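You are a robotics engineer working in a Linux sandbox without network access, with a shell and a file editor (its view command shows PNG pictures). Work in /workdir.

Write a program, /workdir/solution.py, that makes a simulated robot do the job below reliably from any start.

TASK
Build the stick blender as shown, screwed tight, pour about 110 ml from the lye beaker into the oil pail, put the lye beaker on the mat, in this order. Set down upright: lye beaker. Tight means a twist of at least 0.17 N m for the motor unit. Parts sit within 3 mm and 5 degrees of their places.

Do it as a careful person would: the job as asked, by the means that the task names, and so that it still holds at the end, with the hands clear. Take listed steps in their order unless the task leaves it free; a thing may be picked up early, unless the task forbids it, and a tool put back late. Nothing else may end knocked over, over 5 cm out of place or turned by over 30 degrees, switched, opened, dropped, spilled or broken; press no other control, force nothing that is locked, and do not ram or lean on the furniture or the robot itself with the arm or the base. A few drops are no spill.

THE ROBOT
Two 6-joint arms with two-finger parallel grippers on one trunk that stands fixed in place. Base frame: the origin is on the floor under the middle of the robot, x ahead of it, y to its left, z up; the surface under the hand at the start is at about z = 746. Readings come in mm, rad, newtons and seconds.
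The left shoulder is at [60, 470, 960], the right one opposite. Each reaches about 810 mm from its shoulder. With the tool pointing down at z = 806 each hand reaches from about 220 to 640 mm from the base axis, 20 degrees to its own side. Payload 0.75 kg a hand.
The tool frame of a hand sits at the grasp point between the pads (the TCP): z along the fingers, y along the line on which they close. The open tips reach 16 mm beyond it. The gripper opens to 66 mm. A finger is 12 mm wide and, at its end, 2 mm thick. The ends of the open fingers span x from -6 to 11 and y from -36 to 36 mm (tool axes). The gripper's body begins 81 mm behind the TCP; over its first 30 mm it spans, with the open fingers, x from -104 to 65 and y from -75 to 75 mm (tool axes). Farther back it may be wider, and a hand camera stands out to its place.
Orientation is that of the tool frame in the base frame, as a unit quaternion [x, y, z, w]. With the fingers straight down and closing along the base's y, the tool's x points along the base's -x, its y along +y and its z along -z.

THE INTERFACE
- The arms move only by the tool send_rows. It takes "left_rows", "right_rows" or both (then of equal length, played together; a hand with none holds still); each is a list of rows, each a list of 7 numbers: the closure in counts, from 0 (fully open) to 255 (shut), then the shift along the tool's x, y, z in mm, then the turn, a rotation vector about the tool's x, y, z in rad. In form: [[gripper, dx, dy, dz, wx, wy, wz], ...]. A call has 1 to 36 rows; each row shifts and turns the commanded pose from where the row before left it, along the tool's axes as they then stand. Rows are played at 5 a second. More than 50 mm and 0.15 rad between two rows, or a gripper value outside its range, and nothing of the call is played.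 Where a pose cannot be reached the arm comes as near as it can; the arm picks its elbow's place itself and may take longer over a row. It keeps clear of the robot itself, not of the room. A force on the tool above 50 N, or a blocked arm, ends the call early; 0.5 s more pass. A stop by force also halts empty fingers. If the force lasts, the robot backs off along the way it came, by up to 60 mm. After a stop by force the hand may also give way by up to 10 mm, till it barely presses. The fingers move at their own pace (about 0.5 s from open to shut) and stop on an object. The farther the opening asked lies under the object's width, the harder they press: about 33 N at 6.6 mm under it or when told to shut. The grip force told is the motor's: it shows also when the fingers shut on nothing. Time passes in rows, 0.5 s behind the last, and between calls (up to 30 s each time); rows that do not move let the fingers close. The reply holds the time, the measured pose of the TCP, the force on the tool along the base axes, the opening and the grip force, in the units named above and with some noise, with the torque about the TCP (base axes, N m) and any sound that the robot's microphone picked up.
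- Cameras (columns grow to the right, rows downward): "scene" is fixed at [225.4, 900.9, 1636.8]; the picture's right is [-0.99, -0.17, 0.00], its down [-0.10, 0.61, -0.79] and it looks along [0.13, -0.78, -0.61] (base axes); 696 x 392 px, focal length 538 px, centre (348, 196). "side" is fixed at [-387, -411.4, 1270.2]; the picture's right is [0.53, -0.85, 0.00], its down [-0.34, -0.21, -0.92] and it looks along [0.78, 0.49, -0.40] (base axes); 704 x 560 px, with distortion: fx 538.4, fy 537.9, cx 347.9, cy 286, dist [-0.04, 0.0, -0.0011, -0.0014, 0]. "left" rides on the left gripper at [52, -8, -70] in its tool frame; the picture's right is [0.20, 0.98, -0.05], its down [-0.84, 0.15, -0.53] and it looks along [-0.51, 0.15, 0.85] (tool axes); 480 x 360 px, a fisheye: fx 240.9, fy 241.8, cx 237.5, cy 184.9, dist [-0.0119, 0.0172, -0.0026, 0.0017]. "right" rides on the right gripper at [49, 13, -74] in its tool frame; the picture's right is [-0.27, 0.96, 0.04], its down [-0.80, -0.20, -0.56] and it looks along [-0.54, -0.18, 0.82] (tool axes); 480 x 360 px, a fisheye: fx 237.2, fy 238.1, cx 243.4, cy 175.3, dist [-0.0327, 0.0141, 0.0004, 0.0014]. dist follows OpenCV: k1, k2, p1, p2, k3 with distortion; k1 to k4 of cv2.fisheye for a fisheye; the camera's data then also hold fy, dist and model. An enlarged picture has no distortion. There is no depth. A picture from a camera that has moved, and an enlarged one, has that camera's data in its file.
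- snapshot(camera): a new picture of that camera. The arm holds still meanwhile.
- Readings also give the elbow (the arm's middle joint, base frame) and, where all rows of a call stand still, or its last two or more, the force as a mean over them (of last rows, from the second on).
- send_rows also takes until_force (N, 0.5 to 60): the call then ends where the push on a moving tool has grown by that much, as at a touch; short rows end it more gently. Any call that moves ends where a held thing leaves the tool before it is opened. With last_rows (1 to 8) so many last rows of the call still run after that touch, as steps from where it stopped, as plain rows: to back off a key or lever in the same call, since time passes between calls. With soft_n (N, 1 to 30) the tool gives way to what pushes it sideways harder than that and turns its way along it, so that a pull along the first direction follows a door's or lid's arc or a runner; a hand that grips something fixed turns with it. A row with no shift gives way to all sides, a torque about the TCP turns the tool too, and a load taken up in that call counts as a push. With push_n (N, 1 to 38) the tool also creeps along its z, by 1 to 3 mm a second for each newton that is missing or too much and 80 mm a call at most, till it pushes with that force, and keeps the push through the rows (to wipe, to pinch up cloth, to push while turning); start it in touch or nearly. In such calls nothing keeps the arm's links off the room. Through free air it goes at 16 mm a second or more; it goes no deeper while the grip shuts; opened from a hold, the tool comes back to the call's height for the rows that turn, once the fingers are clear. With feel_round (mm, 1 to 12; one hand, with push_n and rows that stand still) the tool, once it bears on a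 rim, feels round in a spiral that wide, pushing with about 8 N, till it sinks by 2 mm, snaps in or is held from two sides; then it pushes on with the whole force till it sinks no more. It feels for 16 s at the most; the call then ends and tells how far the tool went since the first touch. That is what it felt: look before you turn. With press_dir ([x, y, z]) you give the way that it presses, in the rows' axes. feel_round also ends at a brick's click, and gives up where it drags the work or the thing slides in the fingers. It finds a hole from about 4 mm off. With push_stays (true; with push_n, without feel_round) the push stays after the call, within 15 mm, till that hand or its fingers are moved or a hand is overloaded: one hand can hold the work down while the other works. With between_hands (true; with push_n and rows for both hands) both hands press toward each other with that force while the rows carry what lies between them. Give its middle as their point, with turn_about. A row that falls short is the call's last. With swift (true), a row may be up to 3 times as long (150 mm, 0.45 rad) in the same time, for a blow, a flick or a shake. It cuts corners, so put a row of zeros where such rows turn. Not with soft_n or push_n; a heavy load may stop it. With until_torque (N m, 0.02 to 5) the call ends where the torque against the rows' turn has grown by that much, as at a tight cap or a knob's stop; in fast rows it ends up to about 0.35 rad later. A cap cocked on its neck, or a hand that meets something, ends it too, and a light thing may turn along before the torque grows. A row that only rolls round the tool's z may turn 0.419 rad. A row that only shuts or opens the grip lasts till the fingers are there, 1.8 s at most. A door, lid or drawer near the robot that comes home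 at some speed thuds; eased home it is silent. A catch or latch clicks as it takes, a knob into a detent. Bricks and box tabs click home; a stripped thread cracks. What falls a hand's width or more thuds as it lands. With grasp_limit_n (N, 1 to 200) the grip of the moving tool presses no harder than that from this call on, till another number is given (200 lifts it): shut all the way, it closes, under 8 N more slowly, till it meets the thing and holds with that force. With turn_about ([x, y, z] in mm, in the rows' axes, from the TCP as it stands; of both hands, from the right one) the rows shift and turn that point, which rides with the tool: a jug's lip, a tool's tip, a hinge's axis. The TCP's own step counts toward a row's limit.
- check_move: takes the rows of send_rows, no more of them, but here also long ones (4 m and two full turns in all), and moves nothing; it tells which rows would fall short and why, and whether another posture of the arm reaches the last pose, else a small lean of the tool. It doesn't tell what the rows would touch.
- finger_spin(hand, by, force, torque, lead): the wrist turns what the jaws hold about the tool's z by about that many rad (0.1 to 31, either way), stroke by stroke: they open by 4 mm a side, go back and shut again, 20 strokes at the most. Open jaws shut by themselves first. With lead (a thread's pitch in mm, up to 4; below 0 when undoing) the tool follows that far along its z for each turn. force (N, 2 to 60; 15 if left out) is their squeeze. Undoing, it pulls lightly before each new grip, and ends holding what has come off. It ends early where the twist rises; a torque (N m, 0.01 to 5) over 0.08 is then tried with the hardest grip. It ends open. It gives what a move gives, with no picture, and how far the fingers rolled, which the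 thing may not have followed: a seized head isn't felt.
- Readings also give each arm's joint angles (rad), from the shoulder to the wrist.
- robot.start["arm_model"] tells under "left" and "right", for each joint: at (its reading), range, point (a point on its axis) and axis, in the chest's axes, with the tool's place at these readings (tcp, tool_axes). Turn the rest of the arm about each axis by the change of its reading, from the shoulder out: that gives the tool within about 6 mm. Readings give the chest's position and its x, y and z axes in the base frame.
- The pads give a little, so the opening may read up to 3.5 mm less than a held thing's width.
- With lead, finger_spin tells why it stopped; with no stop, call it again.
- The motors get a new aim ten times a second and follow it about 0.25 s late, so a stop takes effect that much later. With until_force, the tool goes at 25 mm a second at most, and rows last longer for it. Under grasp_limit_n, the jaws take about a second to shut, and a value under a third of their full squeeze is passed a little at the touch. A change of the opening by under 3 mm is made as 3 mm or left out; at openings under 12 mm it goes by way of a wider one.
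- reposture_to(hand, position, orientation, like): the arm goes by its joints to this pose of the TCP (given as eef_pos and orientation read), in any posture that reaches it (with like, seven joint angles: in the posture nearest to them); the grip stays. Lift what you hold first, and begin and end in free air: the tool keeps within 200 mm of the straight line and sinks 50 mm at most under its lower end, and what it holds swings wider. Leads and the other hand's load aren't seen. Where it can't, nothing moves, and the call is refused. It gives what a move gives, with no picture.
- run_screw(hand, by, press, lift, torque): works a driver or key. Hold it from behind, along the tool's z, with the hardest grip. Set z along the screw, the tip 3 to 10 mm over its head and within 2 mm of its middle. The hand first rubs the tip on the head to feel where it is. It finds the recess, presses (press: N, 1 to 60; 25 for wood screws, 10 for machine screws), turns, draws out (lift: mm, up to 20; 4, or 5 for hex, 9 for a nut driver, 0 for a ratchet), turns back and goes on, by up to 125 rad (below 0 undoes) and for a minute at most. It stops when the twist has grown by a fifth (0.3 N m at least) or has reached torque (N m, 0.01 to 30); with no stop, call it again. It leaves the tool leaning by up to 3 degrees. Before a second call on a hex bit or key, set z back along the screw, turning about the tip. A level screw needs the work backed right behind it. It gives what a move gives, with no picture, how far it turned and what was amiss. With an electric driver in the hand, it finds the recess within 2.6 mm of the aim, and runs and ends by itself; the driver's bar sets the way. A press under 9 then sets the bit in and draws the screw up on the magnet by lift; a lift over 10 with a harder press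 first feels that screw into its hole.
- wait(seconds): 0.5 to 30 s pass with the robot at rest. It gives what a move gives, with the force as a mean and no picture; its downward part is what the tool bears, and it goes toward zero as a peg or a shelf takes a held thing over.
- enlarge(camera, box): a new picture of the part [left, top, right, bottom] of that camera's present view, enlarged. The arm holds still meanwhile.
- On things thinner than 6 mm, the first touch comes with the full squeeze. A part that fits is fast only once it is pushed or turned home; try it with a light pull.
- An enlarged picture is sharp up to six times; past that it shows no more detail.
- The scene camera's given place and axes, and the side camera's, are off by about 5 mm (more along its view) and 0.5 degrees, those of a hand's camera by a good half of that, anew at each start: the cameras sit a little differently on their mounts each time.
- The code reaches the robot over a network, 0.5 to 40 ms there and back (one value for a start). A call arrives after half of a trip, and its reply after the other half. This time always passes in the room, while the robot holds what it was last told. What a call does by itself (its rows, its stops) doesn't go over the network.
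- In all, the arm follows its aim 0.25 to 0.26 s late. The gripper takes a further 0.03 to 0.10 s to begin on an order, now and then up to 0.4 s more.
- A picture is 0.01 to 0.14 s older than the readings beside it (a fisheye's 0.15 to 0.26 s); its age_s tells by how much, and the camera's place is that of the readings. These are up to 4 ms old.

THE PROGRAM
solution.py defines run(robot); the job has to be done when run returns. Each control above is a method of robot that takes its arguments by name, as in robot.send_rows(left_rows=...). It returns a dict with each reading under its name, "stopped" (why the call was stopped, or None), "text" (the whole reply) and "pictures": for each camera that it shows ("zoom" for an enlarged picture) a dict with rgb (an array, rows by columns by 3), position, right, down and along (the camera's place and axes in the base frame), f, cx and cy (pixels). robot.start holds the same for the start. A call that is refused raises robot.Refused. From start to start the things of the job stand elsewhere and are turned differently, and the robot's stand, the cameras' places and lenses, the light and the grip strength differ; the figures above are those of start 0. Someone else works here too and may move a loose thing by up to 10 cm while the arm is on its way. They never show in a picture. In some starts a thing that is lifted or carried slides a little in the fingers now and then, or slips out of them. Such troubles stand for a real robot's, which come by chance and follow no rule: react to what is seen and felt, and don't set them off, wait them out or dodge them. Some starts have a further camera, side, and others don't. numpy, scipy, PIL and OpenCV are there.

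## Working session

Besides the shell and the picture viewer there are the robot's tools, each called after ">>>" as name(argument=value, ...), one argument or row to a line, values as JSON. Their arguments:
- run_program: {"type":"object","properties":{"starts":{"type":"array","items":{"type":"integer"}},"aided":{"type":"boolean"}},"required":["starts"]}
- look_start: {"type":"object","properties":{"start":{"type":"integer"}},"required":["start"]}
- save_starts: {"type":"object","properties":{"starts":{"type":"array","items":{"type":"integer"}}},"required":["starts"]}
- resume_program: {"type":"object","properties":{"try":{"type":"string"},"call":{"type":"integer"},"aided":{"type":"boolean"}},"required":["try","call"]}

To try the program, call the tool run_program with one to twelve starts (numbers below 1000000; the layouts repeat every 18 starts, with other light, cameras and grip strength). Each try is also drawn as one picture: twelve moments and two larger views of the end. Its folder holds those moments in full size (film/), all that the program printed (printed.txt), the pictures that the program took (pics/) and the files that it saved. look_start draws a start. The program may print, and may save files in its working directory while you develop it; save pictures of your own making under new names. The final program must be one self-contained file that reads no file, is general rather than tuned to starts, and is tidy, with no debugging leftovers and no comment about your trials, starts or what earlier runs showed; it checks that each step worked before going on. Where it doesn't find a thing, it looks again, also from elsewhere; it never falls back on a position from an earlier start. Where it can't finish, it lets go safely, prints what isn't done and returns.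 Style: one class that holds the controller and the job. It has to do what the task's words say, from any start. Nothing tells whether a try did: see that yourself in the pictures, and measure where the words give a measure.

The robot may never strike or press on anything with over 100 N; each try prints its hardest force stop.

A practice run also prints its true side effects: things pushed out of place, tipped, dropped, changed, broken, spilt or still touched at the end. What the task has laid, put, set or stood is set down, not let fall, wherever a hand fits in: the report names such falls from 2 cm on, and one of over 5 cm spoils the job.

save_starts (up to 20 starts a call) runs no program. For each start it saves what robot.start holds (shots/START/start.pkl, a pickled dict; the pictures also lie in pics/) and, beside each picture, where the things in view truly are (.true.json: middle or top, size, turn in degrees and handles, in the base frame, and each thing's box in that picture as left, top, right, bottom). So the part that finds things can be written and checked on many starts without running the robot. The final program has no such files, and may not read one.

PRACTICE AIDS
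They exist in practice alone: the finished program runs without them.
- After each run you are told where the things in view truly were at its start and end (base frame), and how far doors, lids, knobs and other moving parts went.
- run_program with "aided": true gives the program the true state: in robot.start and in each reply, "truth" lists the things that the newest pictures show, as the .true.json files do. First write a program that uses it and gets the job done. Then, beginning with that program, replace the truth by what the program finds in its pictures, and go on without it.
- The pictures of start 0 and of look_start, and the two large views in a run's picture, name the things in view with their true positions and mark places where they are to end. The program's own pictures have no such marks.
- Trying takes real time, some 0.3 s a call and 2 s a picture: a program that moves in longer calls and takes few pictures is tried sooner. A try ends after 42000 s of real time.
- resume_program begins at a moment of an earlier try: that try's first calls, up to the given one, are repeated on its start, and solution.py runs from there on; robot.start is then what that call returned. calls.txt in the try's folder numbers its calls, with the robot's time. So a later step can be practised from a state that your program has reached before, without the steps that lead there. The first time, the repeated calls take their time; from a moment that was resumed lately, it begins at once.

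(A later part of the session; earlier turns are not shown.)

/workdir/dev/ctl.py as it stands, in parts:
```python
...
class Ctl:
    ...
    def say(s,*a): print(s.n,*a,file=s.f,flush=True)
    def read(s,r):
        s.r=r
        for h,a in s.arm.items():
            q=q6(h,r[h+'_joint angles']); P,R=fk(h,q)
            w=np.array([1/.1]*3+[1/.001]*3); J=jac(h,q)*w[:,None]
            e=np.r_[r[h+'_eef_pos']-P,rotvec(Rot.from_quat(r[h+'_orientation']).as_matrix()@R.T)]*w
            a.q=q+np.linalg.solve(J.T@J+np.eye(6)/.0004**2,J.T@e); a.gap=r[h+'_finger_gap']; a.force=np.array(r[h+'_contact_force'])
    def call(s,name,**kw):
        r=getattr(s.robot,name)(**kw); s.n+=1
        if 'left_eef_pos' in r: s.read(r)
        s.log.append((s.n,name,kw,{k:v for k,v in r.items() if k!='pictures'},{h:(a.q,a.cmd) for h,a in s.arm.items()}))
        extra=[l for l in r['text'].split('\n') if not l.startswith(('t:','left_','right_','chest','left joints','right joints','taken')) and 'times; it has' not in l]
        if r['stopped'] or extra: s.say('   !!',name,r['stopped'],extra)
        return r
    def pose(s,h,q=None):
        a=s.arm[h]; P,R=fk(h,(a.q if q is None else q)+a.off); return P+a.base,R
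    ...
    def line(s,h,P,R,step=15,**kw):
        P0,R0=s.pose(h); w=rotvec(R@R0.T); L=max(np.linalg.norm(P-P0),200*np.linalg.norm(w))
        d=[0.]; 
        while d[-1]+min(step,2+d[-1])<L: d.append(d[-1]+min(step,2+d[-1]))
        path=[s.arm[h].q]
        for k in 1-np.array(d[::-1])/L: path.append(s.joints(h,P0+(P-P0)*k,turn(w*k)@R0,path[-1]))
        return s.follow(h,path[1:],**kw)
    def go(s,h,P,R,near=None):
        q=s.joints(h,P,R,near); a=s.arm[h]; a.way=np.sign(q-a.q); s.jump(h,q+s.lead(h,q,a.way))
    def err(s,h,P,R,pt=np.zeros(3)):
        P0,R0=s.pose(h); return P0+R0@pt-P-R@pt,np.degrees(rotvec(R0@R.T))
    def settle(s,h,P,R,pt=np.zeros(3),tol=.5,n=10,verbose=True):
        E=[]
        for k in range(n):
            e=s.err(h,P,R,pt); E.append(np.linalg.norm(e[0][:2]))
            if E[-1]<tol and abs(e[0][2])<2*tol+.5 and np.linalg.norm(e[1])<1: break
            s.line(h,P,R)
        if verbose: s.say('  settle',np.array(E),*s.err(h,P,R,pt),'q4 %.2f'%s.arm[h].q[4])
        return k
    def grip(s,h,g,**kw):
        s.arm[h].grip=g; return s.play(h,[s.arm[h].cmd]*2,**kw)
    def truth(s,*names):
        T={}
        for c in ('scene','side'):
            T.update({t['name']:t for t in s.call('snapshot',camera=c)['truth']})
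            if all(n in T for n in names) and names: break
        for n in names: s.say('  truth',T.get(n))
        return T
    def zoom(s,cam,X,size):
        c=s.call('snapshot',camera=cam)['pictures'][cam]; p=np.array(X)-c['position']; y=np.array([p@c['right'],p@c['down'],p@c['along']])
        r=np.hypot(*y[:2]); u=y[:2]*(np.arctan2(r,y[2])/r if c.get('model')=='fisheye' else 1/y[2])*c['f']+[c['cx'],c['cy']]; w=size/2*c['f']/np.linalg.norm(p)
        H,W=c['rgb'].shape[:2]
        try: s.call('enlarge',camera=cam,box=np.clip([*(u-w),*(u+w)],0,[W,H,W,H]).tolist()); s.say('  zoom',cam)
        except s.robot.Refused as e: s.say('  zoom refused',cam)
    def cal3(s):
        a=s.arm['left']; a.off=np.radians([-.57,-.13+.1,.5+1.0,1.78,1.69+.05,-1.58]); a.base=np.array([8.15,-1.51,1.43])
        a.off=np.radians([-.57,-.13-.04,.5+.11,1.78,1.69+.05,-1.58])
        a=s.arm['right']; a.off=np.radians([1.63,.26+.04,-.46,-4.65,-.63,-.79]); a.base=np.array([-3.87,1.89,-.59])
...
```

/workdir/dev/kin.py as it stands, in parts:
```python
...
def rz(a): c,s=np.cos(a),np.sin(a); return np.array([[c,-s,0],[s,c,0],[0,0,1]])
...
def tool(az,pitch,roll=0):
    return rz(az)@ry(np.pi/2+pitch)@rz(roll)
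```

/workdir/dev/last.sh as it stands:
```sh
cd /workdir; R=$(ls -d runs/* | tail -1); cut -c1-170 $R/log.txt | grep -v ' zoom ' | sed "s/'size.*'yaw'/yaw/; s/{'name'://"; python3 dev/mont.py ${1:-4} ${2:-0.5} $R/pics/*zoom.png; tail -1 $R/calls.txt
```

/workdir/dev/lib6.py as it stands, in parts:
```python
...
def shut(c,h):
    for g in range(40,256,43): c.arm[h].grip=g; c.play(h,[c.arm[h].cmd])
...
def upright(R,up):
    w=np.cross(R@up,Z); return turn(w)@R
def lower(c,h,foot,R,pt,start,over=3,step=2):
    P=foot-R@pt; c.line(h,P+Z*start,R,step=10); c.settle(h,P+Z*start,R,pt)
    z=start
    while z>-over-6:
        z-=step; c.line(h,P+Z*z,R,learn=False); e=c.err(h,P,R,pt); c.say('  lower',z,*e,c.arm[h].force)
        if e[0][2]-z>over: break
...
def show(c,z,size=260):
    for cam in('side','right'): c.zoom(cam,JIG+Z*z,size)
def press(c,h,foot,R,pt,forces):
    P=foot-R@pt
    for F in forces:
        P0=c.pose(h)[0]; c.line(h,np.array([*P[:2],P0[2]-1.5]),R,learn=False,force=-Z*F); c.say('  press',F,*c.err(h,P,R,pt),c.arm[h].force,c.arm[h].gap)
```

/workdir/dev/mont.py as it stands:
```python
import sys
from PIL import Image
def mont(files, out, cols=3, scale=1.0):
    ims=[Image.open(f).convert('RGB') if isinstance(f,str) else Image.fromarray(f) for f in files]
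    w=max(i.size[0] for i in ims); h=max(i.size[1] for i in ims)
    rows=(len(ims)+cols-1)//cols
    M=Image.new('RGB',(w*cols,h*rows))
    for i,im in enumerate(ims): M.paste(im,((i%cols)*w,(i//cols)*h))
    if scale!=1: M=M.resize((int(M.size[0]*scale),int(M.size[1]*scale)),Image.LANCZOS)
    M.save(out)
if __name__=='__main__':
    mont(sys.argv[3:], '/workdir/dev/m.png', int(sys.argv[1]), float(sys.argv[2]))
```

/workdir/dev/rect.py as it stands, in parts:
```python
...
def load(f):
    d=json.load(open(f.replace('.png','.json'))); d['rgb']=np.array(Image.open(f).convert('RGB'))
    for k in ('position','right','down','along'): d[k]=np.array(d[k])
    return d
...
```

View /workdir/dev/m.png

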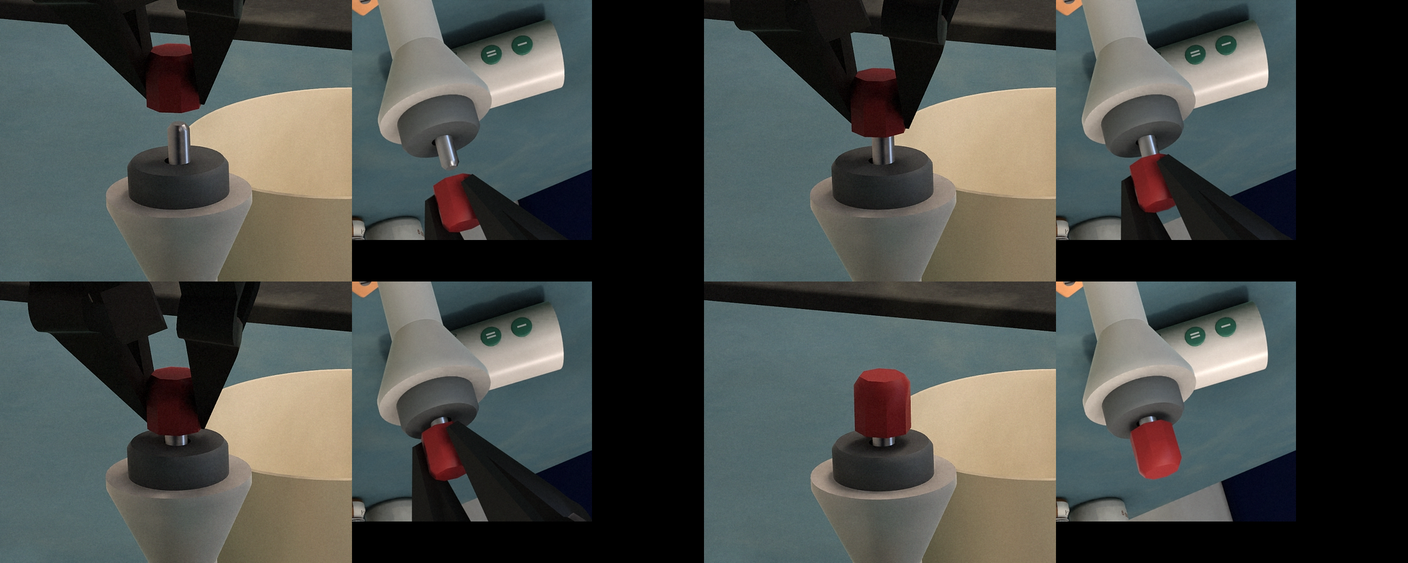

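```bash
cd /workdir
cat > dev/e8.py <<'E'
def job(c):
    c.cal3(); h='left'; a=c.arm[h]
    c.go('right',np.array([410,-80,1000.]),tool(1.35,0.8))
    t=c.truth('motor unit')['motor unit']; C=np.array(t['centre']); yaw=np.radians(163); ax=np.array([np.cos(yaw),np.sin(yaw),0]); p=.15; zl=55
    P=C+ax*(zl-62.5); R=tool(yaw+np.pi,np.pi/2-p)
    c.go(h,P+Z*220,R,np.array([0,0,1.5,0,1,0])); c.line(h,P+Z*60,R,step=25); c.settle(h,P+Z*60,R,tol=1); c.truth('motor unit'); c.line(h,P,R,step=10); c.settle(h,P,R,tol=.8); shut(c,h)
    c.say('gripped',a.gap,*c.err(h,P,R)); P0,R0=c.pose(h); pt=R0.T@(C-ax*62.5-P0); up=R0.T@ax; pt[1]=0; up[1]=0
    c.line(h,P+Z*220,R); c.call('snapshot',camera=h); c.truth('motor unit')
    foot=JIG+Z*144; R=upright(tool(0.2,p),up)
    c.go(h,np.array([480,330,1080]),tool(0,p),np.array([0,0,1.5,0,-1,0])); c.truth('motor unit')
    c.go(h,foot-R@pt+Z*100,R); c.line(h,foot-R@pt+Z*45,R); show(c,200,200); c.call('snapshot',camera=h); c.truth('motor unit')
    lower(c,h,foot,R,pt,20); show(c,170,100);  c.truth('motor unit','blender shaft')
    c.say('MARK turn')
    P=foot-R@pt
    for k in range(10):
        R=rz(-.17)@R; press(c,h,foot,R,pt,[3]); c.say(c.r[h+'_ft_torque']); c.truth('motor unit','blender shaft')
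    show(c,170,100)
E
cat dev/kin.py dev/ctl.py dev/lib6.py dev/e8.py > solution.py
```

```text
(no output)
```

>>> resume_program(
  try="012_start3",
  call=187,
  aided=true,
)

```text
start 3: the program crashed; ended at 209 s after 16 calls; force stops 0; side effects: sb motor is still touched; picture: runs/013_start3/film.png
truly, at the start (base frame, mm): beater rod middle [270.0, 382.0, 822.0], turned 62.0 degrees; blender shaft middle [263.0, 10.0, 819.0], turned -174.0 degrees; drive coupling middle [425.0, 392.0, 759.0], turned 95.0 degrees; motor unit middle [454.0, 273.0, 776.0], turned -17.0 degrees; battery pack middle [300.0, 90.0, 773.0], turned -52.0 degrees; lye beaker middle [345.0, -174.0, 797.0], turned 52.0 degrees; oil pail middle [483.0, -119.0, 797.0], turned 90.0 degrees; mat top [520.0, -259.0, 752.0], turned -80.0 degrees
truly, at the end (base frame, mm): beater rod middle [442.0, 83.0, 846.0], turned -159.0 degrees; blender shaft middle [442.0, 83.0, 835.0], turned -151.0 degrees; drive coupling middle [442.0, 83.0, 920.0], turned 40.0 degrees; motor unit middle [440.0, 277.0, 951.0], turned 154.0 degrees; battery pack middle [300.0, 90.0, 773.0], turned -52.0 degrees; lye beaker middle [345.0, -174.0, 797.0], turned 52.0 degrees; oil pail middle [483.0, -119.0, 797.0], turned 90.0 degrees; mat top [520.0, -259.0, 752.0], turned -80.0 degrees; leaflet middle [740.0, 91.0, 878.0], turned -73.0 degrees
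Traceback (most recent call last):
  File "solution.py", line 143, in run
    try: job(c)
         ~~~^^^
  File "solution.py", line 197, in job
    c.go(h,np.array([480,330,1080]),tool(0,p),np.array([0,0,1.5,0,-1,0])); c.truth('motor unit')
    ~~~~^^^^^^^^^^^^^^^^^^^^^^^^^^^^^^^^^^^^^^^^^^^^^^^^^^^^^^^^^^^^^^^^^
  File "solution.py", line 110, in go
    q=s.joints(h,P,R,near); a=s.arm[h]; a.way=np.sign(q-a.q); s.jump(h,q+s.lead(h,q,a.way))
                                                              ~~~~~~^^^^^^^^^^^^^^^^^^^^^^^
  File "solution.py", line 79, in jump
    s.call('reposture_to',hand=h,position=list(P),orientation=list(Rot.from_matrix(R).as_quat()),like=q7(h,q))
    ~~~~~~^^^^^^^^^^^^^^^^^^^^^^^^^^^^^^^^^^^^^^^^^^^^^^^^^^^^^^^^^^^^^^^^^^^^^^^^^^^^^^^^^^^^^^^^^^^^^^^^^^^^
  File "solution.py", line 66, in call
    r=getattr(s.robot,name)(**kw); s.n+=1
Refused: it found no way there; nothing moved
```

```bash
bash /workdir/dev/last.sh
```

```text
2   truth  'motor unit', 'centre': [454.0, 273.0, 776.0], yaw: -17.0, 'tilt': 90, 'foot_top_z': [749.0, 803.0]}
4   settle [0.44] [0.26 0.35 1.57] [-0.06 -0.22  0.28] q4 0.74
5   truth  'motor unit', 'centre': [454.0, 273.0, 776.0], yaw: -17.0, 'tilt': 90, 'foot_top_z': [749.0, 803.0]}
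6   settle [0.58] [0.4  0.42 0.26] [-0.29 -0.12  0.2 ] q4 0.58
12 gripped 50.8 [ 0.07  0.65 -0.11] [-0.22 -0.    0.12]
15   truth  'motor unit', 'centre': [440.0, 277.0, 951.0], yaw: 154.0, 'tilt': 178, 'foot_top_z': [887.0, 1015.0]}
202 208.9 s snapshotTraceback (most recent call last):
  File "/workdir/dev/mont.py", line 12, in <module>
    mont(sys.argv[3:], '/workdir/dev/m.png', int(sys.argv[1]), float(sys.argv[2]))
    ~~~~^^^^^^^^^^^^^^^^^^^^^^^^^^^^^^^^^^^^^^^^^^^^^^^^^^^^^^^^^^^^^^^^^^^^^^^^^^
  File "/workdir/dev/mont.py", line 4, in mont
    ims=[Image.open(f).convert('RGB') if isinstance(f,str) else Image.fromarray(f) for f in files]
         ~~~~~~~~~~^^^
    fp = builtins.open(filename, "rb")
FileNotFoundError: [Errno 2] No such file or directory: 'runs/013_start3/pics/*zoom.png'
```

View /workdir/dev/m.png

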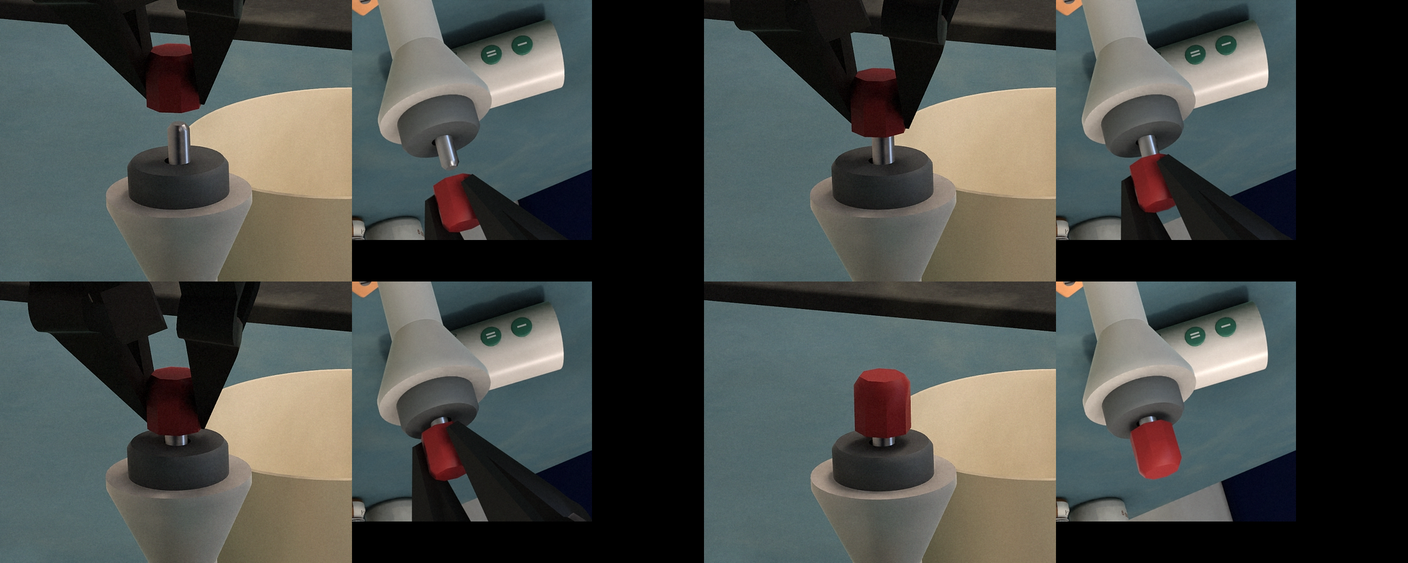

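```bash
cd /workdir && ls runs/013_start3/film runs/013_start3/pics | tr '\n' ' '; python3 dev/mont.py 4 0.55 $(ls runs/013_start3/film/*.png | tail -7) $(ls runs/013_start3/pics/*left.png | tail -1); python3 - <<'E'
import pickle
L=pickle.load(open('/workdir/runs/013_start3/log.pkl','rb'))
for l in L:
    r=l[3]
    if 'left_eef_pos' in r: print(l[0],l[1],r['t'],r['left_eef_pos'],r['left_contact_force'],r['left_ft_torque'],r['left_finger_gap'],r['left_gripper_force'])
E
```

```text
runs/013_start3/film: 00_135s.png 01_142s.png 02_150s.png 03_160s.png 04_168s.png 05_178s.png 06_192s.png 07_193s.png 08_197s.png 09_209s.png 10_209s.png 11_209s.png  runs/013_start3/pics: 217_scene.json 217_scene.png 219_scene.json 219_scene.png 222_scene.json 222_scene.png 232_left.json 232_left.png 233_scene.json 233_scene.png 1 reposture_to 192.9 [434.4, 103.5, 1066.0] [0.8, -0.7, -6.3] [-0.22, -0.23, 0.08] 65.7 0.0
3 reposture_to 194.3 [460.5, 266.6, 997.4] [13.1, -7.4, 1.0] [-0.17, -0.23, -0.03] 65.7 0.0
4 send_rows 197.2 [461.8, 268.3, 838.7] [2.1, -0.8, 5.2] [0.14, 0.31, 0.03] 65.7 0.1
6 send_rows 199.6 [462.5, 269.1, 777.0] [3.0, -1.4, 5.3] [0.13, 0.33, 0.04] 65.7 0.1
7 send_rows 200.6 [462.4, 269.2, 776.7] [-0.1, 0.2, 2.8] [-0.1, -0.27, -0.03] 55.9 0.0
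8 send_rows 201.5 [462.2, 269.3, 776.6] [-4.3, 1.7, 4.7] [-0.17, -0.36, 0.02] 50.8 32.9
9 send_rows 202.3 [462.2, 269.3, 776.6] [-5.4, 1.5, 4.3] [-0.17, -0.33, 0.0] 50.8 33.0
10 send_rows 203.0 [462.2, 269.3, 776.6] [-4.6, 2.5, 2.7] [-0.14, -0.36, 0.01] 50.8 33.1
11 send_rows 203.8 [462.2, 269.3, 776.6] [-4.4, 1.4, 4.5] [-0.13, -0.34, 0.03] 50.8 33.0
12 send_rows 204.5 [462.2, 269.3, 776.6] [-4.6, 1.6, 4.4] [-0.15, -0.31, 0.0] 50.8 32.4
13 send_rows 208.8 [459.5, 266.1, 993.2] [1.1, -0.3, -10.6] [-0.13, -0.35, 0.0] 44.3 33.3
```

View /workdir/dev/m.png

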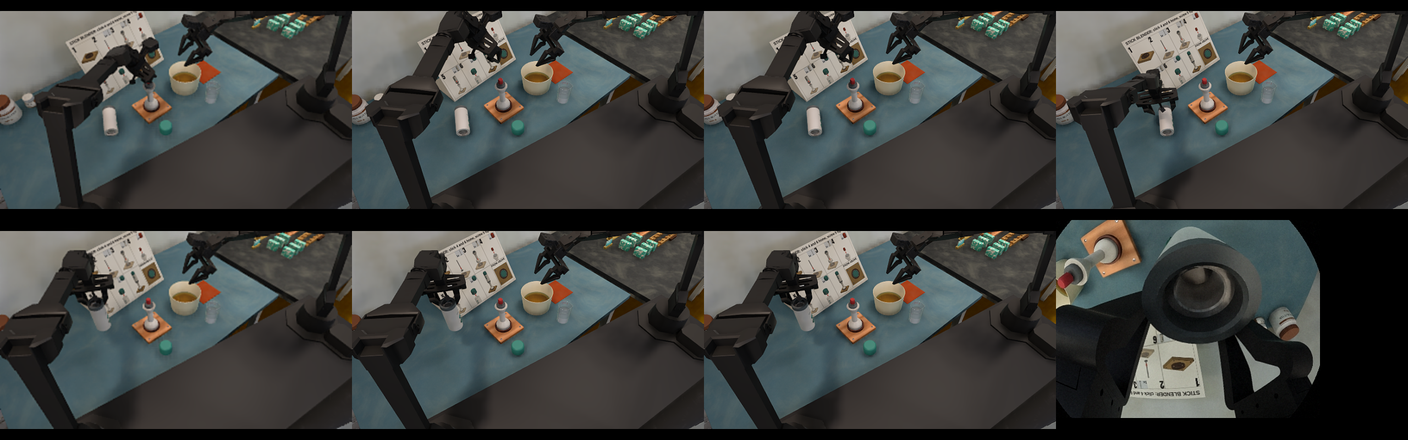

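```bash
cd /workdir && cat > dev/e9.py <<'E'
def job(c):
    c.cal3(); h='left'; a=c.arm[h]
    c.go('right',np.array([410,-80,1000.]),tool(1.35,0.8)); first=True
    for zl,dz in ((62.5,0),(55,0),(70,0),(70,7),(80,7),(62.5,7)):
        t=c.truth('motor unit')['motor unit']; C=np.array(t['centre']); yaw=np.radians(t['yaw']%180); ax=np.array([np.cos(yaw),np.sin(yaw),0]); p=.15
        P=C+ax*(zl-62.5)+Z*dz; R=tool(yaw+np.pi,np.pi/2-p)
        if first: c.go(h,P+Z*220,R,np.array([0,0,1.5,0,1,0])); first=False
        c.line(h,P+Z*50,R,step=25); c.settle(h,P+Z*50,R,tol=1,verbose=False); c.line(h,P,R,step=10); c.settle(h,P,R,tol=.8,verbose=False); c.grip(h,50); c.grip(h,255)
        c.say('gripped',zl,dz,a.gap); c.zoom('side',C,200)
        for z in (6,15,40):
            c.line(h,P+Z*z,R,step=10,learn=False); c.say(z,c.pose(h)[0]-P,a.gap,a.force); t=c.truth('motor unit')['motor unit']
            if abs(t['tilt']-90)>12: break
        c.zoom('side',C,200)
        c.line(h,P,R,step=5,learn=False); c.grip(h,0); c.line(h,P+Z*60,R)
E
cat dev/kin.py dev/ctl.py dev/lib6.py dev/e9.py > solution.py
```

```text
(no output)
```

>>> resume_program(
  try="012_start3",
  call=187,
  aided=true,
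)

```text
start 3: the program ran to its end; ended at 513 s after 203 calls; force stops 5, the hardest at 64 N; side effects: none; picture: runs/014_start3/film.png
truly, at the start (base frame, mm): beater rod middle [270.0, 382.0, 822.0], turned 62.0 degrees; blender shaft middle [263.0, 10.0, 819.0], turned -174.0 degrees; drive coupling middle [425.0, 392.0, 759.0], turned 95.0 degrees; motor unit middle [454.0, 273.0, 776.0], turned -17.0 degrees; battery pack middle [300.0, 90.0, 773.0], turned -52.0 degrees; lye beaker middle [345.0, -174.0, 797.0], turned 52.0 degrees; oil pail middle [483.0, -119.0, 797.0], turned 90.0 degrees; mat top [520.0, -259.0, 752.0], turned -80.0 degrees
truly, at the end (base frame, mm): blender shaft middle [441.0, 83.0, 835.0], turned -151.0 degrees; drive coupling middle [442.0, 83.0, 920.0], turned 40.0 degrees; motor unit middle [498.0, 193.0, 776.0], turned 90.0 degrees; battery pack middle [300.0, 90.0, 773.0], turned -52.0 degrees; lye beaker middle [345.0, -174.0, 797.0], turned 52.0 degrees; oil pail middle [483.0, -119.0, 797.0], turned 90.0 degrees; mat top [520.0, -259.0, 752.0], turned -80.0 degrees; leaflet middle [740.0, 91.0, 878.0], turned -73.0 degrees
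```

```bash
bash /workdir/dev/last.sh
```

```text
2   truth  'motor unit', 'centre': [454.0, 273.0, 776.0], yaw: -17.0, 'tilt': 90, 'foot_top_z': [749.0, 803.0]}
10 gripped 62.5 0 51.2
13 6 [-1.32  0.1   2.76] 51.2 [-1.3 -1.  -4.7]
14   truth  'motor unit', 'centre': [451.0, 274.0, 777.0], yaw: -90.0, 'tilt': 89, 'foot_top_z': [748.0, 807.0]}
15 15 [-1.61  0.48 10.56] 51.2 [ -0.6   0.2 -10.5]
16   truth  'motor unit', 'centre': [451.0, 274.0, 785.0], yaw: -89.0, 'tilt': 89, 'foot_top_z': [755.0, 814.0]}
17 40 [-1.82  1.11 36.84] 51.2 [  0.9   0.  -11.4]
18   truth  'motor unit', 'centre': [451.0, 274.0, 811.0], yaw: -91.0, 'tilt': 89, 'foot_top_z': [782.0, 840.0]}
24   truth  'motor unit', 'centre': [451.0, 270.0, 776.0], yaw: -107.0, 'tilt': 90, 'foot_top_z': [744.0, 809.0]}
27    !! send_rows stopped in row 7 (left hand): the force on the tool passed its limit at 64 N (the readings are from after the stop); the commanded pose is now the meas
28    !! send_rows None ['stops so far: 1, the hardest at 64 N']
29    !! send_rows None ['stops so far: 1, the hardest at 64 N']
30    !! send_rows None ['stops so far: 1, the hardest at 64 N']
31    !! send_rows None ['stops so far: 1, the hardest at 64 N']
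32    !! send_rows None ['stops so far: 1, the hardest at 64 N']
33    !! send_rows None ['stops so far: 1, the hardest at 64 N']
34    !! send_rows None ['stops so far: 1, the hardest at 64 N']
35    !! send_rows None ['stops so far: 1, the hardest at 64 N']
36    !! send_rows None ['stops so far: 1, the hardest at 64 N']
37    !! send_rows None ['stops so far: 1, the hardest at 64 N']
38    !! send_rows None ['stops so far: 1, the hardest at 64 N']
39    !! send_rows None ['stops so far: 1, the hardest at 64 N']
39 gripped 55 0 0.0
42    !! send_rows None ['stops so far: 1, the hardest at 64 N']
42 6 [ 2.83 -3.26 43.11] 0.0 [-1.2 -0.3 21.8]
43   truth  'motor unit', 'centre': [487.0, 256.0, 776.0], yaw: -105.0, 'tilt': 90, 'foot_top_z': [744.0, 807.0]}
44    !! send_rows None ['stops so far: 1, the hardest at 64 N']
44 15 [ 9.12 -4.54 43.18] 0.0 [-12.2   4.   19.9]
45   truth  'motor unit', 'centre': [493.0, 255.0, 776.0], yaw: -105.0, 'tilt': 90, 'foot_top_z': [744.0, 807.0]}
46    !! send_rows None ['stops so far: 1, the hardest at 64 N']
46 40 [-8.49  3.51 46.38] 0.0 [-5.   0.8 -2.4]
47   truth  'motor unit', 'centre': [494.0, 255.0, 776.0], yaw: -105.0, 'tilt': 90, 'foot_top_z': [744.0, 807.0]}
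50    !! send_rows None ['stops so far: 1, the hardest at 64 N']
51    !! send_rows None ["left hand out of reach, approached as far as the arm can: row 1 (row 1: the arm can't take that pose from this posture; short by 0.0 mm and 0.07
52    !! send_rows None ['stops so far: 1, the hardest at 64 N']
53   truth  'motor unit', 'centre': [480.0, 256.0, 776.0], yaw: -104.0, 'tilt': 90, 'foot_top_z': [744.0, 808.0]}
54    !! send_rows None ['stops so far: 1, the hardest at 64 N']
55    !! send_rows None ['stops so far: 1, the hardest at 64 N']
56    !! send_rows None ['stops so far: 1, the hardest at 64 N']
57    !! send_rows None ['stops so far: 1, the hardest at 64 N']
58    !! send_rows None ['stops so far: 1, the hardest at 64 N']
59    !! send_rows None ['stops so far: 1, the hardest at 64 N']
60    !! send_rows None ['stops so far: 1, the hardest at 64 N']
61    !! send_rows None ['stops so far: 1, the hardest at 64 N']
62    !! send_rows None ['stops so far: 1, the hardest at 64 N']
63    !! send_rows None ['stops so far: 1, the hardest at 64 N']
64    !! send_rows None ['stops so far: 1, the hardest at 64 N']
65    !! send_rows stopped in row 9 (left hand): the force on the tool passed its limit at 50 N (the readings are from after the stop); the commanded pose is now the meas
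66    !! send_rows None ['stops so far: 2, the hardest at 64 N']
67    !! send_rows None ['stops so far: 2, the hardest at 64 N']
68    !! send_rows None ['stops so far: 2, the hardest at 64 N']
69    !! send_rows None ['stops so far: 2, the hardest at 64 N']
70    !! send_rows None ['stops so far: 2, the hardest at 64 N']
71    !! send_rows None ['stops so far: 2, the hardest at 64 N']
72    !! send_rows None ['stops so far: 2, the hardest at 64 N']
73    !! send_rows None ['stops so far: 2, the hardest at 64 N']
74    !! send_rows None ['stops so far: 2, the hardest at 64 N']
75    !! send_rows None ['stops so far: 2, the hardest at 64 N']
76    !! send_rows None ['stops so far: 2, the hardest at 64 N']
77    !! send_rows None ['stops so far: 2, the hardest at 64 N']
77 gripped 70 0 0.0
80    !! send_rows None ['stops so far: 2, the hardest at 64 N']
80 6 [ 0.21 -1.99 11.29] 0.0 [-9.4  3.6  0. ]
81   truth  'motor unit', 'centre': [474.0, 221.0, 776.0], yaw: 82.0, 'tilt': 90, 'foot_top_z': [738.0, 814.0]}
82    !! send_rows None ['stops so far: 2, the hardest at 64 N']
82 15 [ 26.85  -4.32 130.99] 0.0 [-0.2 -0.3 -7.1]
83   truth  'motor unit', 'centre': [474.0, 221.0, 776.0], yaw: 82.0, 'tilt': 90, 'foot_top_z': [738.0, 814.0]}
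84    !! send_rows None ['stops so far: 2, the hardest at 64 N']
84 40 [ 2.46  1.19 51.41] 0.0 [-11.2   5.3   1.2]
85   truth  'motor unit', 'centre': [474.0, 221.0, 776.0], yaw: 82.0, 'tilt': 90, 'foot_top_z': [738.0, 814.0]}
88    !! send_rows None ['stops so far: 2, the hardest at 64 N']
89    !! send_rows None ['stops so far: 2, the hardest at 64 N']
90    !! send_rows None ['stops so far: 2, the hardest at 64 N']
91   truth  'motor unit', 'centre': [474.0, 221.0, 776.0], yaw: 82.0, 'tilt': 90, 'foot_top_z': [738.0, 814.0]}
92    !! send_rows None ['stops so far: 2, the hardest at 64 N']
93    !! send_rows None ['stops so far: 2, the hardest at 64 N']
94    !! send_rows None ['stops so far: 2, the hardest at 64 N']
95    !! send_rows None ['stops so far: 2, the hardest at 64 N']
96    !! send_rows None ['stops so far: 2, the hardest at 64 N']
97    !! send_rows None ['stops so far: 2, the hardest at 64 N']
98    !! send_rows None ['stops so far: 2, the hardest at 64 N']
99    !! send_rows None ['stops so far: 2, the hardest at 64 N']
100    !! send_rows None ['stops so far: 2, the hardest at 64 N']
101    !! send_rows None ['stops so far: 2, the hardest at 64 N']
102    !! send_rows None ['stops so far: 2, the hardest at 64 N']
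103    !! send_rows None ['stops so far: 2, the hardest at 64 N']
104    !! send_rows None ['stops so far: 2, the hardest at 64 N']
105    !! send_rows stopped in row 6 (left hand): the force on the tool passed its limit at 60 N (the readings are from after the stop); the commanded pose is now the mea
106    !! send_rows None ['stops so far: 3, the hardest at 64 N']
107    !! send_rows None ['stops so far: 3, the hardest at 64 N']
108    !! send_rows None ['stops so far: 3, the hardest at 64 N']
109    !! send_rows None ['stops so far: 3, the hardest at 64 N']
110    !! send_rows None ['stops so far: 3, the hardest at 64 N']
111    !! send_rows None ['stops so far: 3, the hardest at 64 N']
112    !! send_rows None ['stops so far: 3, the hardest at 64 N']
113    !! send_rows None ['stops so far: 3, the hardest at 64 N']
114    !! send_rows None ['stops so far: 3, the hardest at 64 N']
115    !! send_rows None ['stops so far: 3, the hardest at 64 N']
115 gripped 70 7 0.0
118    !! send_rows None ['stops so far: 3, the hardest at 64 N']
118 6 [ 6.53 -5.9  19.52] 0.0 [-5.4  2.3  1.5]
119   truth  'motor unit', 'centre': [472.0, 192.0, 776.0], yaw: 82.0, 'tilt': 90, 'foot_top_z': [744.0, 808.0]}
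120    !! send_rows None ['stops so far: 3, the hardest at 64 N']
120 15 [-4.67 -0.12 12.64] 0.0 [ 8.2 -3.6 -2.3]
121   truth  'motor unit', 'centre': [472.0, 192.0, 776.0], yaw: 82.0, 'tilt': 90, 'foot_top_z': [744.0, 808.0]}
122    !! send_rows None ['stops so far: 3, the hardest at 64 N']
122 40 [ 26.43  -1.48 207.59] 0.0 [ 0.8 -0.9 -7.3]
123   truth  'motor unit', 'centre': [472.0, 192.0, 776.0], yaw: 82.0, 'tilt': 90, 'foot_top_z': [744.0, 808.0]}
126    !! send_rows None ['stops so far: 3, the hardest at 64 N']
127    !! send_rows None ['stops so far: 3, the hardest at 64 N']
128    !! send_rows None ['stops so far: 3, the hardest at 64 N']
129    !! send_rows None ['stops so far: 3, the hardest at 64 N']
130   truth  'motor unit', 'centre': [473.0, 195.0, 776.0], yaw: 82.0, 'tilt': 90, 'foot_top_z': [742.0, 810.0]}
131    !! send_rows None ['stops so far: 3, the hardest at 64 N']
132    !! send_rows None ['stops so far: 3, the hardest at 64 N']
133    !! send_rows None ['stops so far: 3, the hardest at 64 N']
134    !! send_rows None ['stops so far: 3, the hardest at 64 N']
135    !! send_rows None ['stops so far: 3, the hardest at 64 N']
136    !! send_rows None ['stops so far: 3, the hardest at 64 N']
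137    !! send_rows None ['stops so far: 3, the hardest at 64 N']
138    !! send_rows None ['stops so far: 3, the hardest at 64 N']
139    !! send_rows None ['stops so far: 3, the hardest at 64 N']
140    !! send_rows None ['stops so far: 3, the hardest at 64 N']
141    !! send_rows None ['stops so far: 3, the hardest at 64 N']
142    !! send_rows None ['stops so far: 3, the hardest at 64 N']
143    !! send_rows None ['stops so far: 3, the hardest at 64 N']
144    !! send_rows None ['stops so far: 3, the hardest at 64 N']
145    !! send_rows stopped in row 6 (left hand): the force on the tool passed its limit at 58 N (the readings are from after the stop); the commanded pose is now the mea
146    !! send_rows None ['stops so far: 4, the hardest at 64 N']
147    !! send_rows None ['stops so far: 4, the hardest at 64 N']
148    !! send_rows None ['stops so far: 4, the hardest at 64 N']
149    !! send_rows None ['stops so far: 4, the hardest at 64 N']
150    !! send_rows None ['stops so far: 4, the hardest at 64 N']
151    !! send_rows None ['stops so far: 4, the hardest at 64 N']
152    !! send_rows None ['stops so far: 4, the hardest at 64 N']
153    !! send_rows None ['stops so far: 4, the hardest at 64 N']
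154    !! send_rows None ['stops so far: 4, the hardest at 64 N']
154 gripped 80 7 0.0
157    !! send_rows None ['stops so far: 4, the hardest at 64 N']
157 6 [ 3.17 -1.32 20.  ] 0.0 [0.1 3.  5.7]
158   truth  'motor unit', 'centre': [473.0, 181.0, 776.0], yaw: 94.0, 'tilt': 90, 'foot_top_z': [738.0, 814.0]}
159    !! send_rows None ['stops so far: 4, the hardest at 64 N']
159 15 [ 6.76 -4.84 26.16] 0.0 [-9.3  7.2 -0.4]
160   truth  'motor unit', 'centre': [474.0, 181.0, 776.0], yaw: 92.0, 'tilt': 90, 'foot_top_z': [738.0, 814.0]}
161    !! send_rows None ['stops so far: 4, the hardest at 64 N']
161 40 [ 22.3    5.66 240.24] 0.0 [10.1 -4.7 -2.2]
162   truth  'motor unit', 'centre': [474.0, 181.0, 776.0], yaw: 92.0, 'tilt': 90, 'foot_top_z': [738.0, 814.0]}
165    !! send_rows None ['stops so far: 4, the hardest at 64 N']
166    !! send_rows None ['stops so far: 4, the hardest at 64 N']
167    !! send_rows None ['stops so far: 4, the hardest at 64 N']
168    !! send_rows None ['stops so far: 4, the hardest at 64 N']
169   truth  'motor unit', 'centre': [475.0, 185.0, 776.0], yaw: 88.0, 'tilt': 90, 'foot_top_z': [738.0, 814.0]}
170    !! send_rows None ['stops so far: 4, the hardest at 64 N']
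171    !! send_rows None ['stops so far: 4, the hardest at 64 N']
172    !! send_rows None ['stops so far: 4, the hardest at 64 N']
173    !! send_rows None ['stops so far: 4, the hardest at 64 N']
174    !! send_rows None ['stops so far: 4, the hardest at 64 N']
175    !! send_rows None ['stops so far: 4, the hardest at 64 N']
176    !! send_rows None ['stops so far: 4, the hardest at 64 N']
177    !! send_rows None ['stops so far: 4, the hardest at 64 N']
178    !! send_rows None ['stops so far: 4, the hardest at 64 N']
179    !! send_rows stopped in row 6 (left hand): the force on the tool passed its limit at 56 N (the readings are from after the stop); the commanded pose is now the mea
180    !! send_rows None ['stops so far: 5, the hardest at 64 N']
181    !! send_rows None ['stops so far: 5, the hardest at 64 N']
182    !! send_rows None ['stops so far: 5, the hardest at 64 N']
183    !! send_rows None ['stops so far: 5, the hardest at 64 N']
184    !! send_rows None ['stops so far: 5, the hardest at 64 N']
185    !! send_rows None ['stops so far: 5, the hardest at 64 N']
186    !! send_rows None ['stops so far: 5, the hardest at 64 N']
187    !! send_rows None ['stops so far: 5, the hardest at 64 N']
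188    !! send_rows None ['stops so far: 5, the hardest at 64 N']
189    !! send_rows None ['stops so far: 5, the hardest at 64 N']
189 gripped 62.5 7 0.0
192    !! send_rows None ['stops so far: 5, the hardest at 64 N']
192 6 [ 10.95 -10.17  36.96] 0.0 [-15.1   6.3  11.5]
193   truth  'motor unit', 'centre': [514.0, 183.0, 776.0], yaw: 92.0, 'tilt': 90, 'foot_top_z': [738.0, 814.0]}
194    !! send_rows None ['stops so far: 5, the hardest at 64 N']
194 15 [  3.05 -10.01  37.31] 0.0 [11.4 -3.9 11.4]
195   truth  'motor unit', 'centre': [505.0, 184.0, 776.0], yaw: 94.0, 'tilt': 90, 'foot_top_z': [738.0, 814.0]}
196    !! send_rows None ['stops so far: 5, the hardest at 64 N']
196 40 [ 25.78   9.92 301.94] 0.0 [ 1.2 -1.5 -5.8]
197   truth  'motor unit', 'centre': [504.0, 185.0, 776.0], yaw: 94.0, 'tilt': 90, 'foot_top_z': [738.0, 814.0]}
200    !! send_rows None ['stops so far: 5, the hardest at 64 N']
201    !! send_rows None ['stops so far: 5, the hardest at 64 N']
202    !! send_rows None ['stops so far: 5, the hardest at 64 N']
203    !! send_rows None ['stops so far: 5, the hardest at 64 N']
390 513.5 s send_rows
```

```bash
cd /workdir
python3 - <<'E'
s=open('dev/ctl.py').read()
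s=s.replace("'right joints','taken')","'right joints','taken','stops so far')").replace("r['stopped'],extra)\n","r['stopped'],extra)\n        if r['stopped'] and not any(k.startswith('until') for k in kw): raise RuntimeError(r['stopped'])\n")
open('dev/ctl.py','w').write(s)
E
sed -i 's/np.radians(t\[.yaw.\]%180)/np.radians(163)/' dev/e9.py; sed -i 's/((62.5,0),(55,0),(70,0),(70,7),(80,7),(62.5,7))/((55,0),(70,0),(78,0),(78,7),(70,-7))/; s/(6,15,40)/(15,30)/' dev/e9.py; sed -i "s/; python3/ | head -\${3:-90}; rm -f dev\/m.png; python3/" dev/last.sh
cat dev/kin.py dev/ctl.py dev/lib6.py dev/e9.py > solution.py
```

```text
(no output)
```

>>> resume_program(
  try="012_start3",
  call=187,
  aided=true,
)

```text
start 3: the program ran to its end; ended at 282 s after 89 calls; force stops 0; side effects: none; picture: runs/015_start3/film.png
truly, at the start (base frame, mm): beater rod middle [270.0, 382.0, 822.0], turned 62.0 degrees; blender shaft middle [263.0, 10.0, 819.0], turned -174.0 degrees; drive coupling middle [425.0, 392.0, 759.0], turned 95.0 degrees; motor unit middle [454.0, 273.0, 776.0], turned -17.0 degrees; battery pack middle [300.0, 90.0, 773.0], turned -52.0 degrees; lye beaker middle [345.0, -174.0, 797.0], turned 52.0 degrees; oil pail middle [483.0, -119.0, 797.0], turned 90.0 degrees; mat top [520.0, -259.0, 752.0], turned -80.0 degrees
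truly, at the end (base frame, mm): blender shaft middle [442.0, 83.0, 835.0], turned -151.0 degrees; drive coupling middle [442.0, 83.0, 920.0], turned 40.0 degrees; motor unit middle [450.0, 275.0, 776.0], turned -107.0 degrees; battery pack middle [300.0, 90.0, 773.0], turned -52.0 degrees; lye beaker middle [345.0, -174.0, 797.0], turned 52.0 degrees; oil pail middle [483.0, -119.0, 797.0], turned 90.0 degrees; mat top [520.0, -259.0, 752.0], turned -80.0 degrees; leaflet middle [740.0, 91.0, 878.0], turned -73.0 degrees; mica jar middle [749.0, 540.0, 774.0], turned -116.0 degrees; cocoa butter tub middle [719.0, 633.0, 802.0], turned -93.0 degrees
```

```bash
bash /workdir/dev/last.sh 5 0.45
```

```text
2   truth  'motor unit', 'centre': [454.0, 273.0, 776.0], yaw: -17.0, 'tilt': 90, 'foot_top_z': [749.0, 803.0]}
8 gripped 55 0 51.0
11 15 [-0.87  1.4  11.97] 51.0 [ 9.4 -3.4 -9.9]
12   truth  'motor unit', 'centre': [451.0, 275.0, 787.0], yaw: -91.0, 'tilt': 89, 'foot_top_z': [758.0, 816.0]}
13 30 [-1.29 -0.62 27.71] 51.0 [  2.5   0.2 -10.4]
14   truth  'motor unit', 'centre': [451.0, 273.0, 803.0], yaw: -96.0, 'tilt': 90, 'foot_top_z': [774.0, 831.0]}
20   truth  'motor unit', 'centre': [452.0, 271.0, 776.0], yaw: -107.0, 'tilt': 90, 'foot_top_z': [745.0, 808.0]}
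25 gripped 70 0 52.3
28 15 [-1.48  1.22 12.9 ] 52.3 [  1.2  -1.5 -10.8]
29   truth  'motor unit', 'centre': [450.0, 272.0, 788.0], yaw: -105.0, 'tilt': 90, 'foot_top_z': [756.0, 820.0]}
30 30 [-1.7   0.22 27.26] 52.3 [ -0.5   0.6 -11.1]
31   truth  'motor unit', 'centre': [450.0, 271.0, 802.0], yaw: -106.0, 'tilt': 90, 'foot_top_z': [770.0, 834.0]}
37   truth  'motor unit', 'centre': [452.0, 271.0, 776.0], yaw: -107.0, 'tilt': 90, 'foot_top_z': [744.0, 808.0]}
42 gripped 78 0 52.1
45 15 [-0.56 -0.16 12.18] 52.1 [  4.1  -1.9 -10.8]
46   truth  'motor unit', 'centre': [450.0, 271.0, 787.0], yaw: -106.0, 'tilt': 90, 'foot_top_z': [755.0, 819.0]}
47 30 [-1.55  1.33 26.35] 52.1 [  0.7  -1.9 -10.4]
48   truth  'motor unit', 'centre': [449.0, 272.0, 801.0], yaw: -105.0, 'tilt': 90, 'foot_top_z': [769.0, 833.0]}
54   truth  'motor unit', 'centre': [451.0, 275.0, 776.0], yaw: -107.0, 'tilt': 90, 'foot_top_z': [748.0, 805.0]}
60 gripped 78 7 52.9
63 15 [-1.72 -0.57 12.17] 52.9 [ -1.4  -0.3 -11.1]
64   truth  'motor unit', 'centre': [449.0, 274.0, 787.0], yaw: -98.0, 'tilt': 89, 'foot_top_z': [758.0, 817.0]}
65 30 [-1.63  1.04 26.29] 52.9 [ -0.9  -0.5 -11.6]
66   truth  'motor unit', 'centre': [450.0, 276.0, 801.0], yaw: -97.0, 'tilt': 89, 'foot_top_z': [772.0, 831.0]}
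72   truth  'motor unit', 'centre': [451.0, 277.0, 776.0], yaw: -107.0, 'tilt': 90, 'foot_top_z': [749.0, 804.0]}
78 gripped 70 -7 48.9
81 15 [-0.01  0.11 12.68] 48.9 [ -1.   -0.4 -11.7]
82   truth  'motor unit', 'centre': [452.0, 277.0, 789.0], yaw: -88.0, 'tilt': 90, 'foot_top_z': [761.0, 817.0]}
83 30 [-1.39  0.28 26.9 ] 48.9 [  8.2  -3.2 -10.3]
84   truth  'motor unit', 'centre': [450.0, 277.0, 803.0], yaw: -87.0, 'tilt': 89, 'foot_top_z': [775.0, 832.0]}
276 282.0 s send_rows
```

View /workdir/dev/m.png

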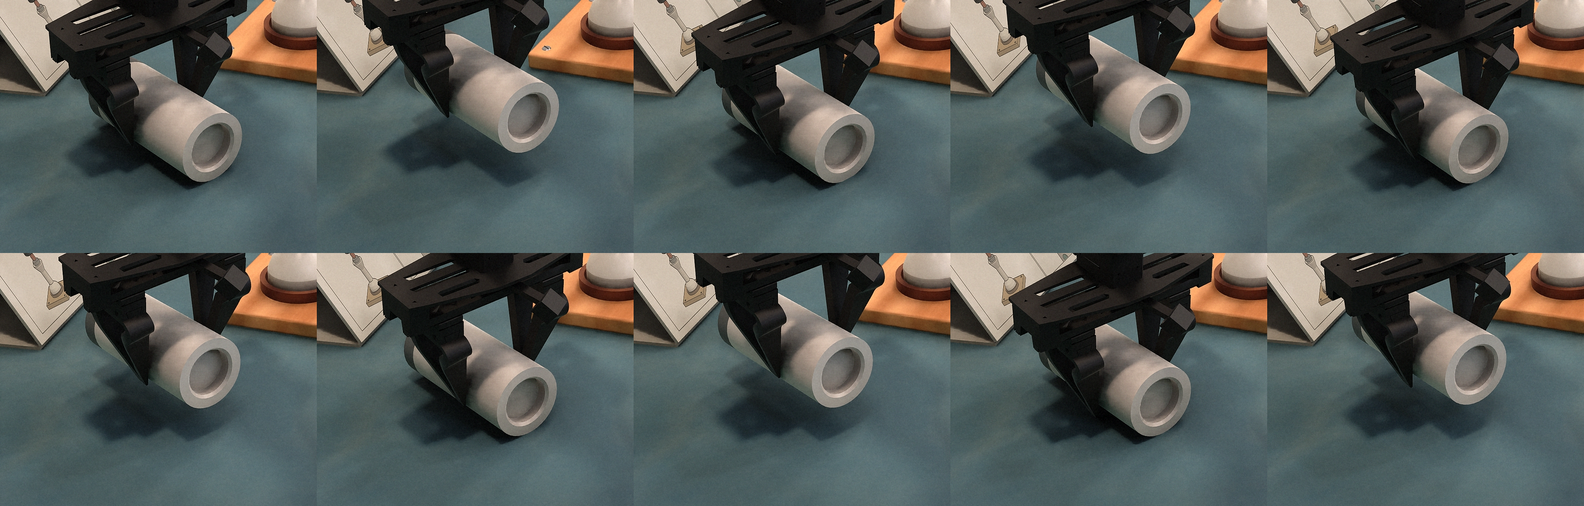

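```bash
cd /workdir && cat > dev/e9.py <<'E'
def job(c):
    c.cal3(); h='left'; a=c.arm[h]
    c.go('right',np.array([410,-80,1000.]),tool(1.35,0.8))
    t=c.truth('motor unit')['motor unit']; C=np.array(t['centre']); yaw=np.radians(163); ax=np.array([np.cos(yaw),np.sin(yaw),0]); R=tool(yaw+np.pi,np.pi/2)
    c.go(h,C+Z*220,R,np.array([0,0,1.5,0,1,0])); c.line(h,C+Z*50,R,step=25); c.settle(h,C+Z*50,R,tol=1,verbose=False)
    for dz in range(24,-10,-3):
        P=C+Z*dz; c.line(h,P,R,step=10); c.settle(h,P,R,tol=.8,verbose=False); c.grip(h,35); c.grip(h,255,grasp_limit_n=8); g=a.gap; c.grip(h,255,grasp_limit_n=200)
        c.say('gripped',dz,c.pose(h)[0]-C,g,a.gap); c.grip(h,35); c.grip(h,0)
    P=C+ax*8+Z*8; c.line(h,P,R); c.settle(h,P,R,tol=.8); c.grip(h,35); c.grip(h,255)
    for z in range(20,260,20):
        c.line(h,P+Z*z,R,step=10,learn=False); c.say(z,c.pose(h)[0]-P,a.gap,a.force); t=c.truth('motor unit')['motor unit']
    c.zoom('side',P+Z*280,260); c.zoom('right',P+Z*280,260)
E
cat dev/kin.py dev/ctl.py dev/lib6.py dev/e9.py > solution.py
```

```text
(no output)
```

>>> resume_program(
  try="012_start3",
  call=187,
  aided=true,
)

```text
start 3: the program ran to its end; ended at 312 s after 111 calls; force stops 0; side effects: sb motor is still touched; picture: runs/016_start3/film.png
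truly, at the start (base frame, mm): beater rod middle [270.0, 382.0, 822.0], turned 62.0 degrees; blender shaft middle [263.0, 10.0, 819.0], turned -174.0 degrees; drive coupling middle [425.0, 392.0, 759.0], turned 95.0 degrees; motor unit middle [454.0, 273.0, 776.0], turned -17.0 degrees; battery pack middle [300.0, 90.0, 773.0], turned -52.0 degrees; lye beaker middle [345.0, -174.0, 797.0], turned 52.0 degrees; oil pail middle [483.0, -119.0, 797.0], turned 90.0 degrees; mat top [520.0, -259.0, 752.0], turned -80.0 degrees
truly, at the end (base frame, mm): blender shaft middle [442.0, 83.0, 835.0], turned -151.0 degrees; drive coupling middle [442.0, 83.0, 920.0], turned 40.0 degrees; motor unit middle [454.0, 274.0, 1010.0], turned 69.0 degrees; battery pack middle [300.0, 90.0, 773.0], turned -52.0 degrees; lye beaker middle [345.0, -174.0, 797.0], turned 52.0 degrees; oil pail middle [483.0, -119.0, 797.0], turned 90.0 degrees; mat top [520.0, -259.0, 752.0], turned -80.0 degrees; leaflet middle [740.0, 91.0, 878.0], turned -73.0 degrees
```

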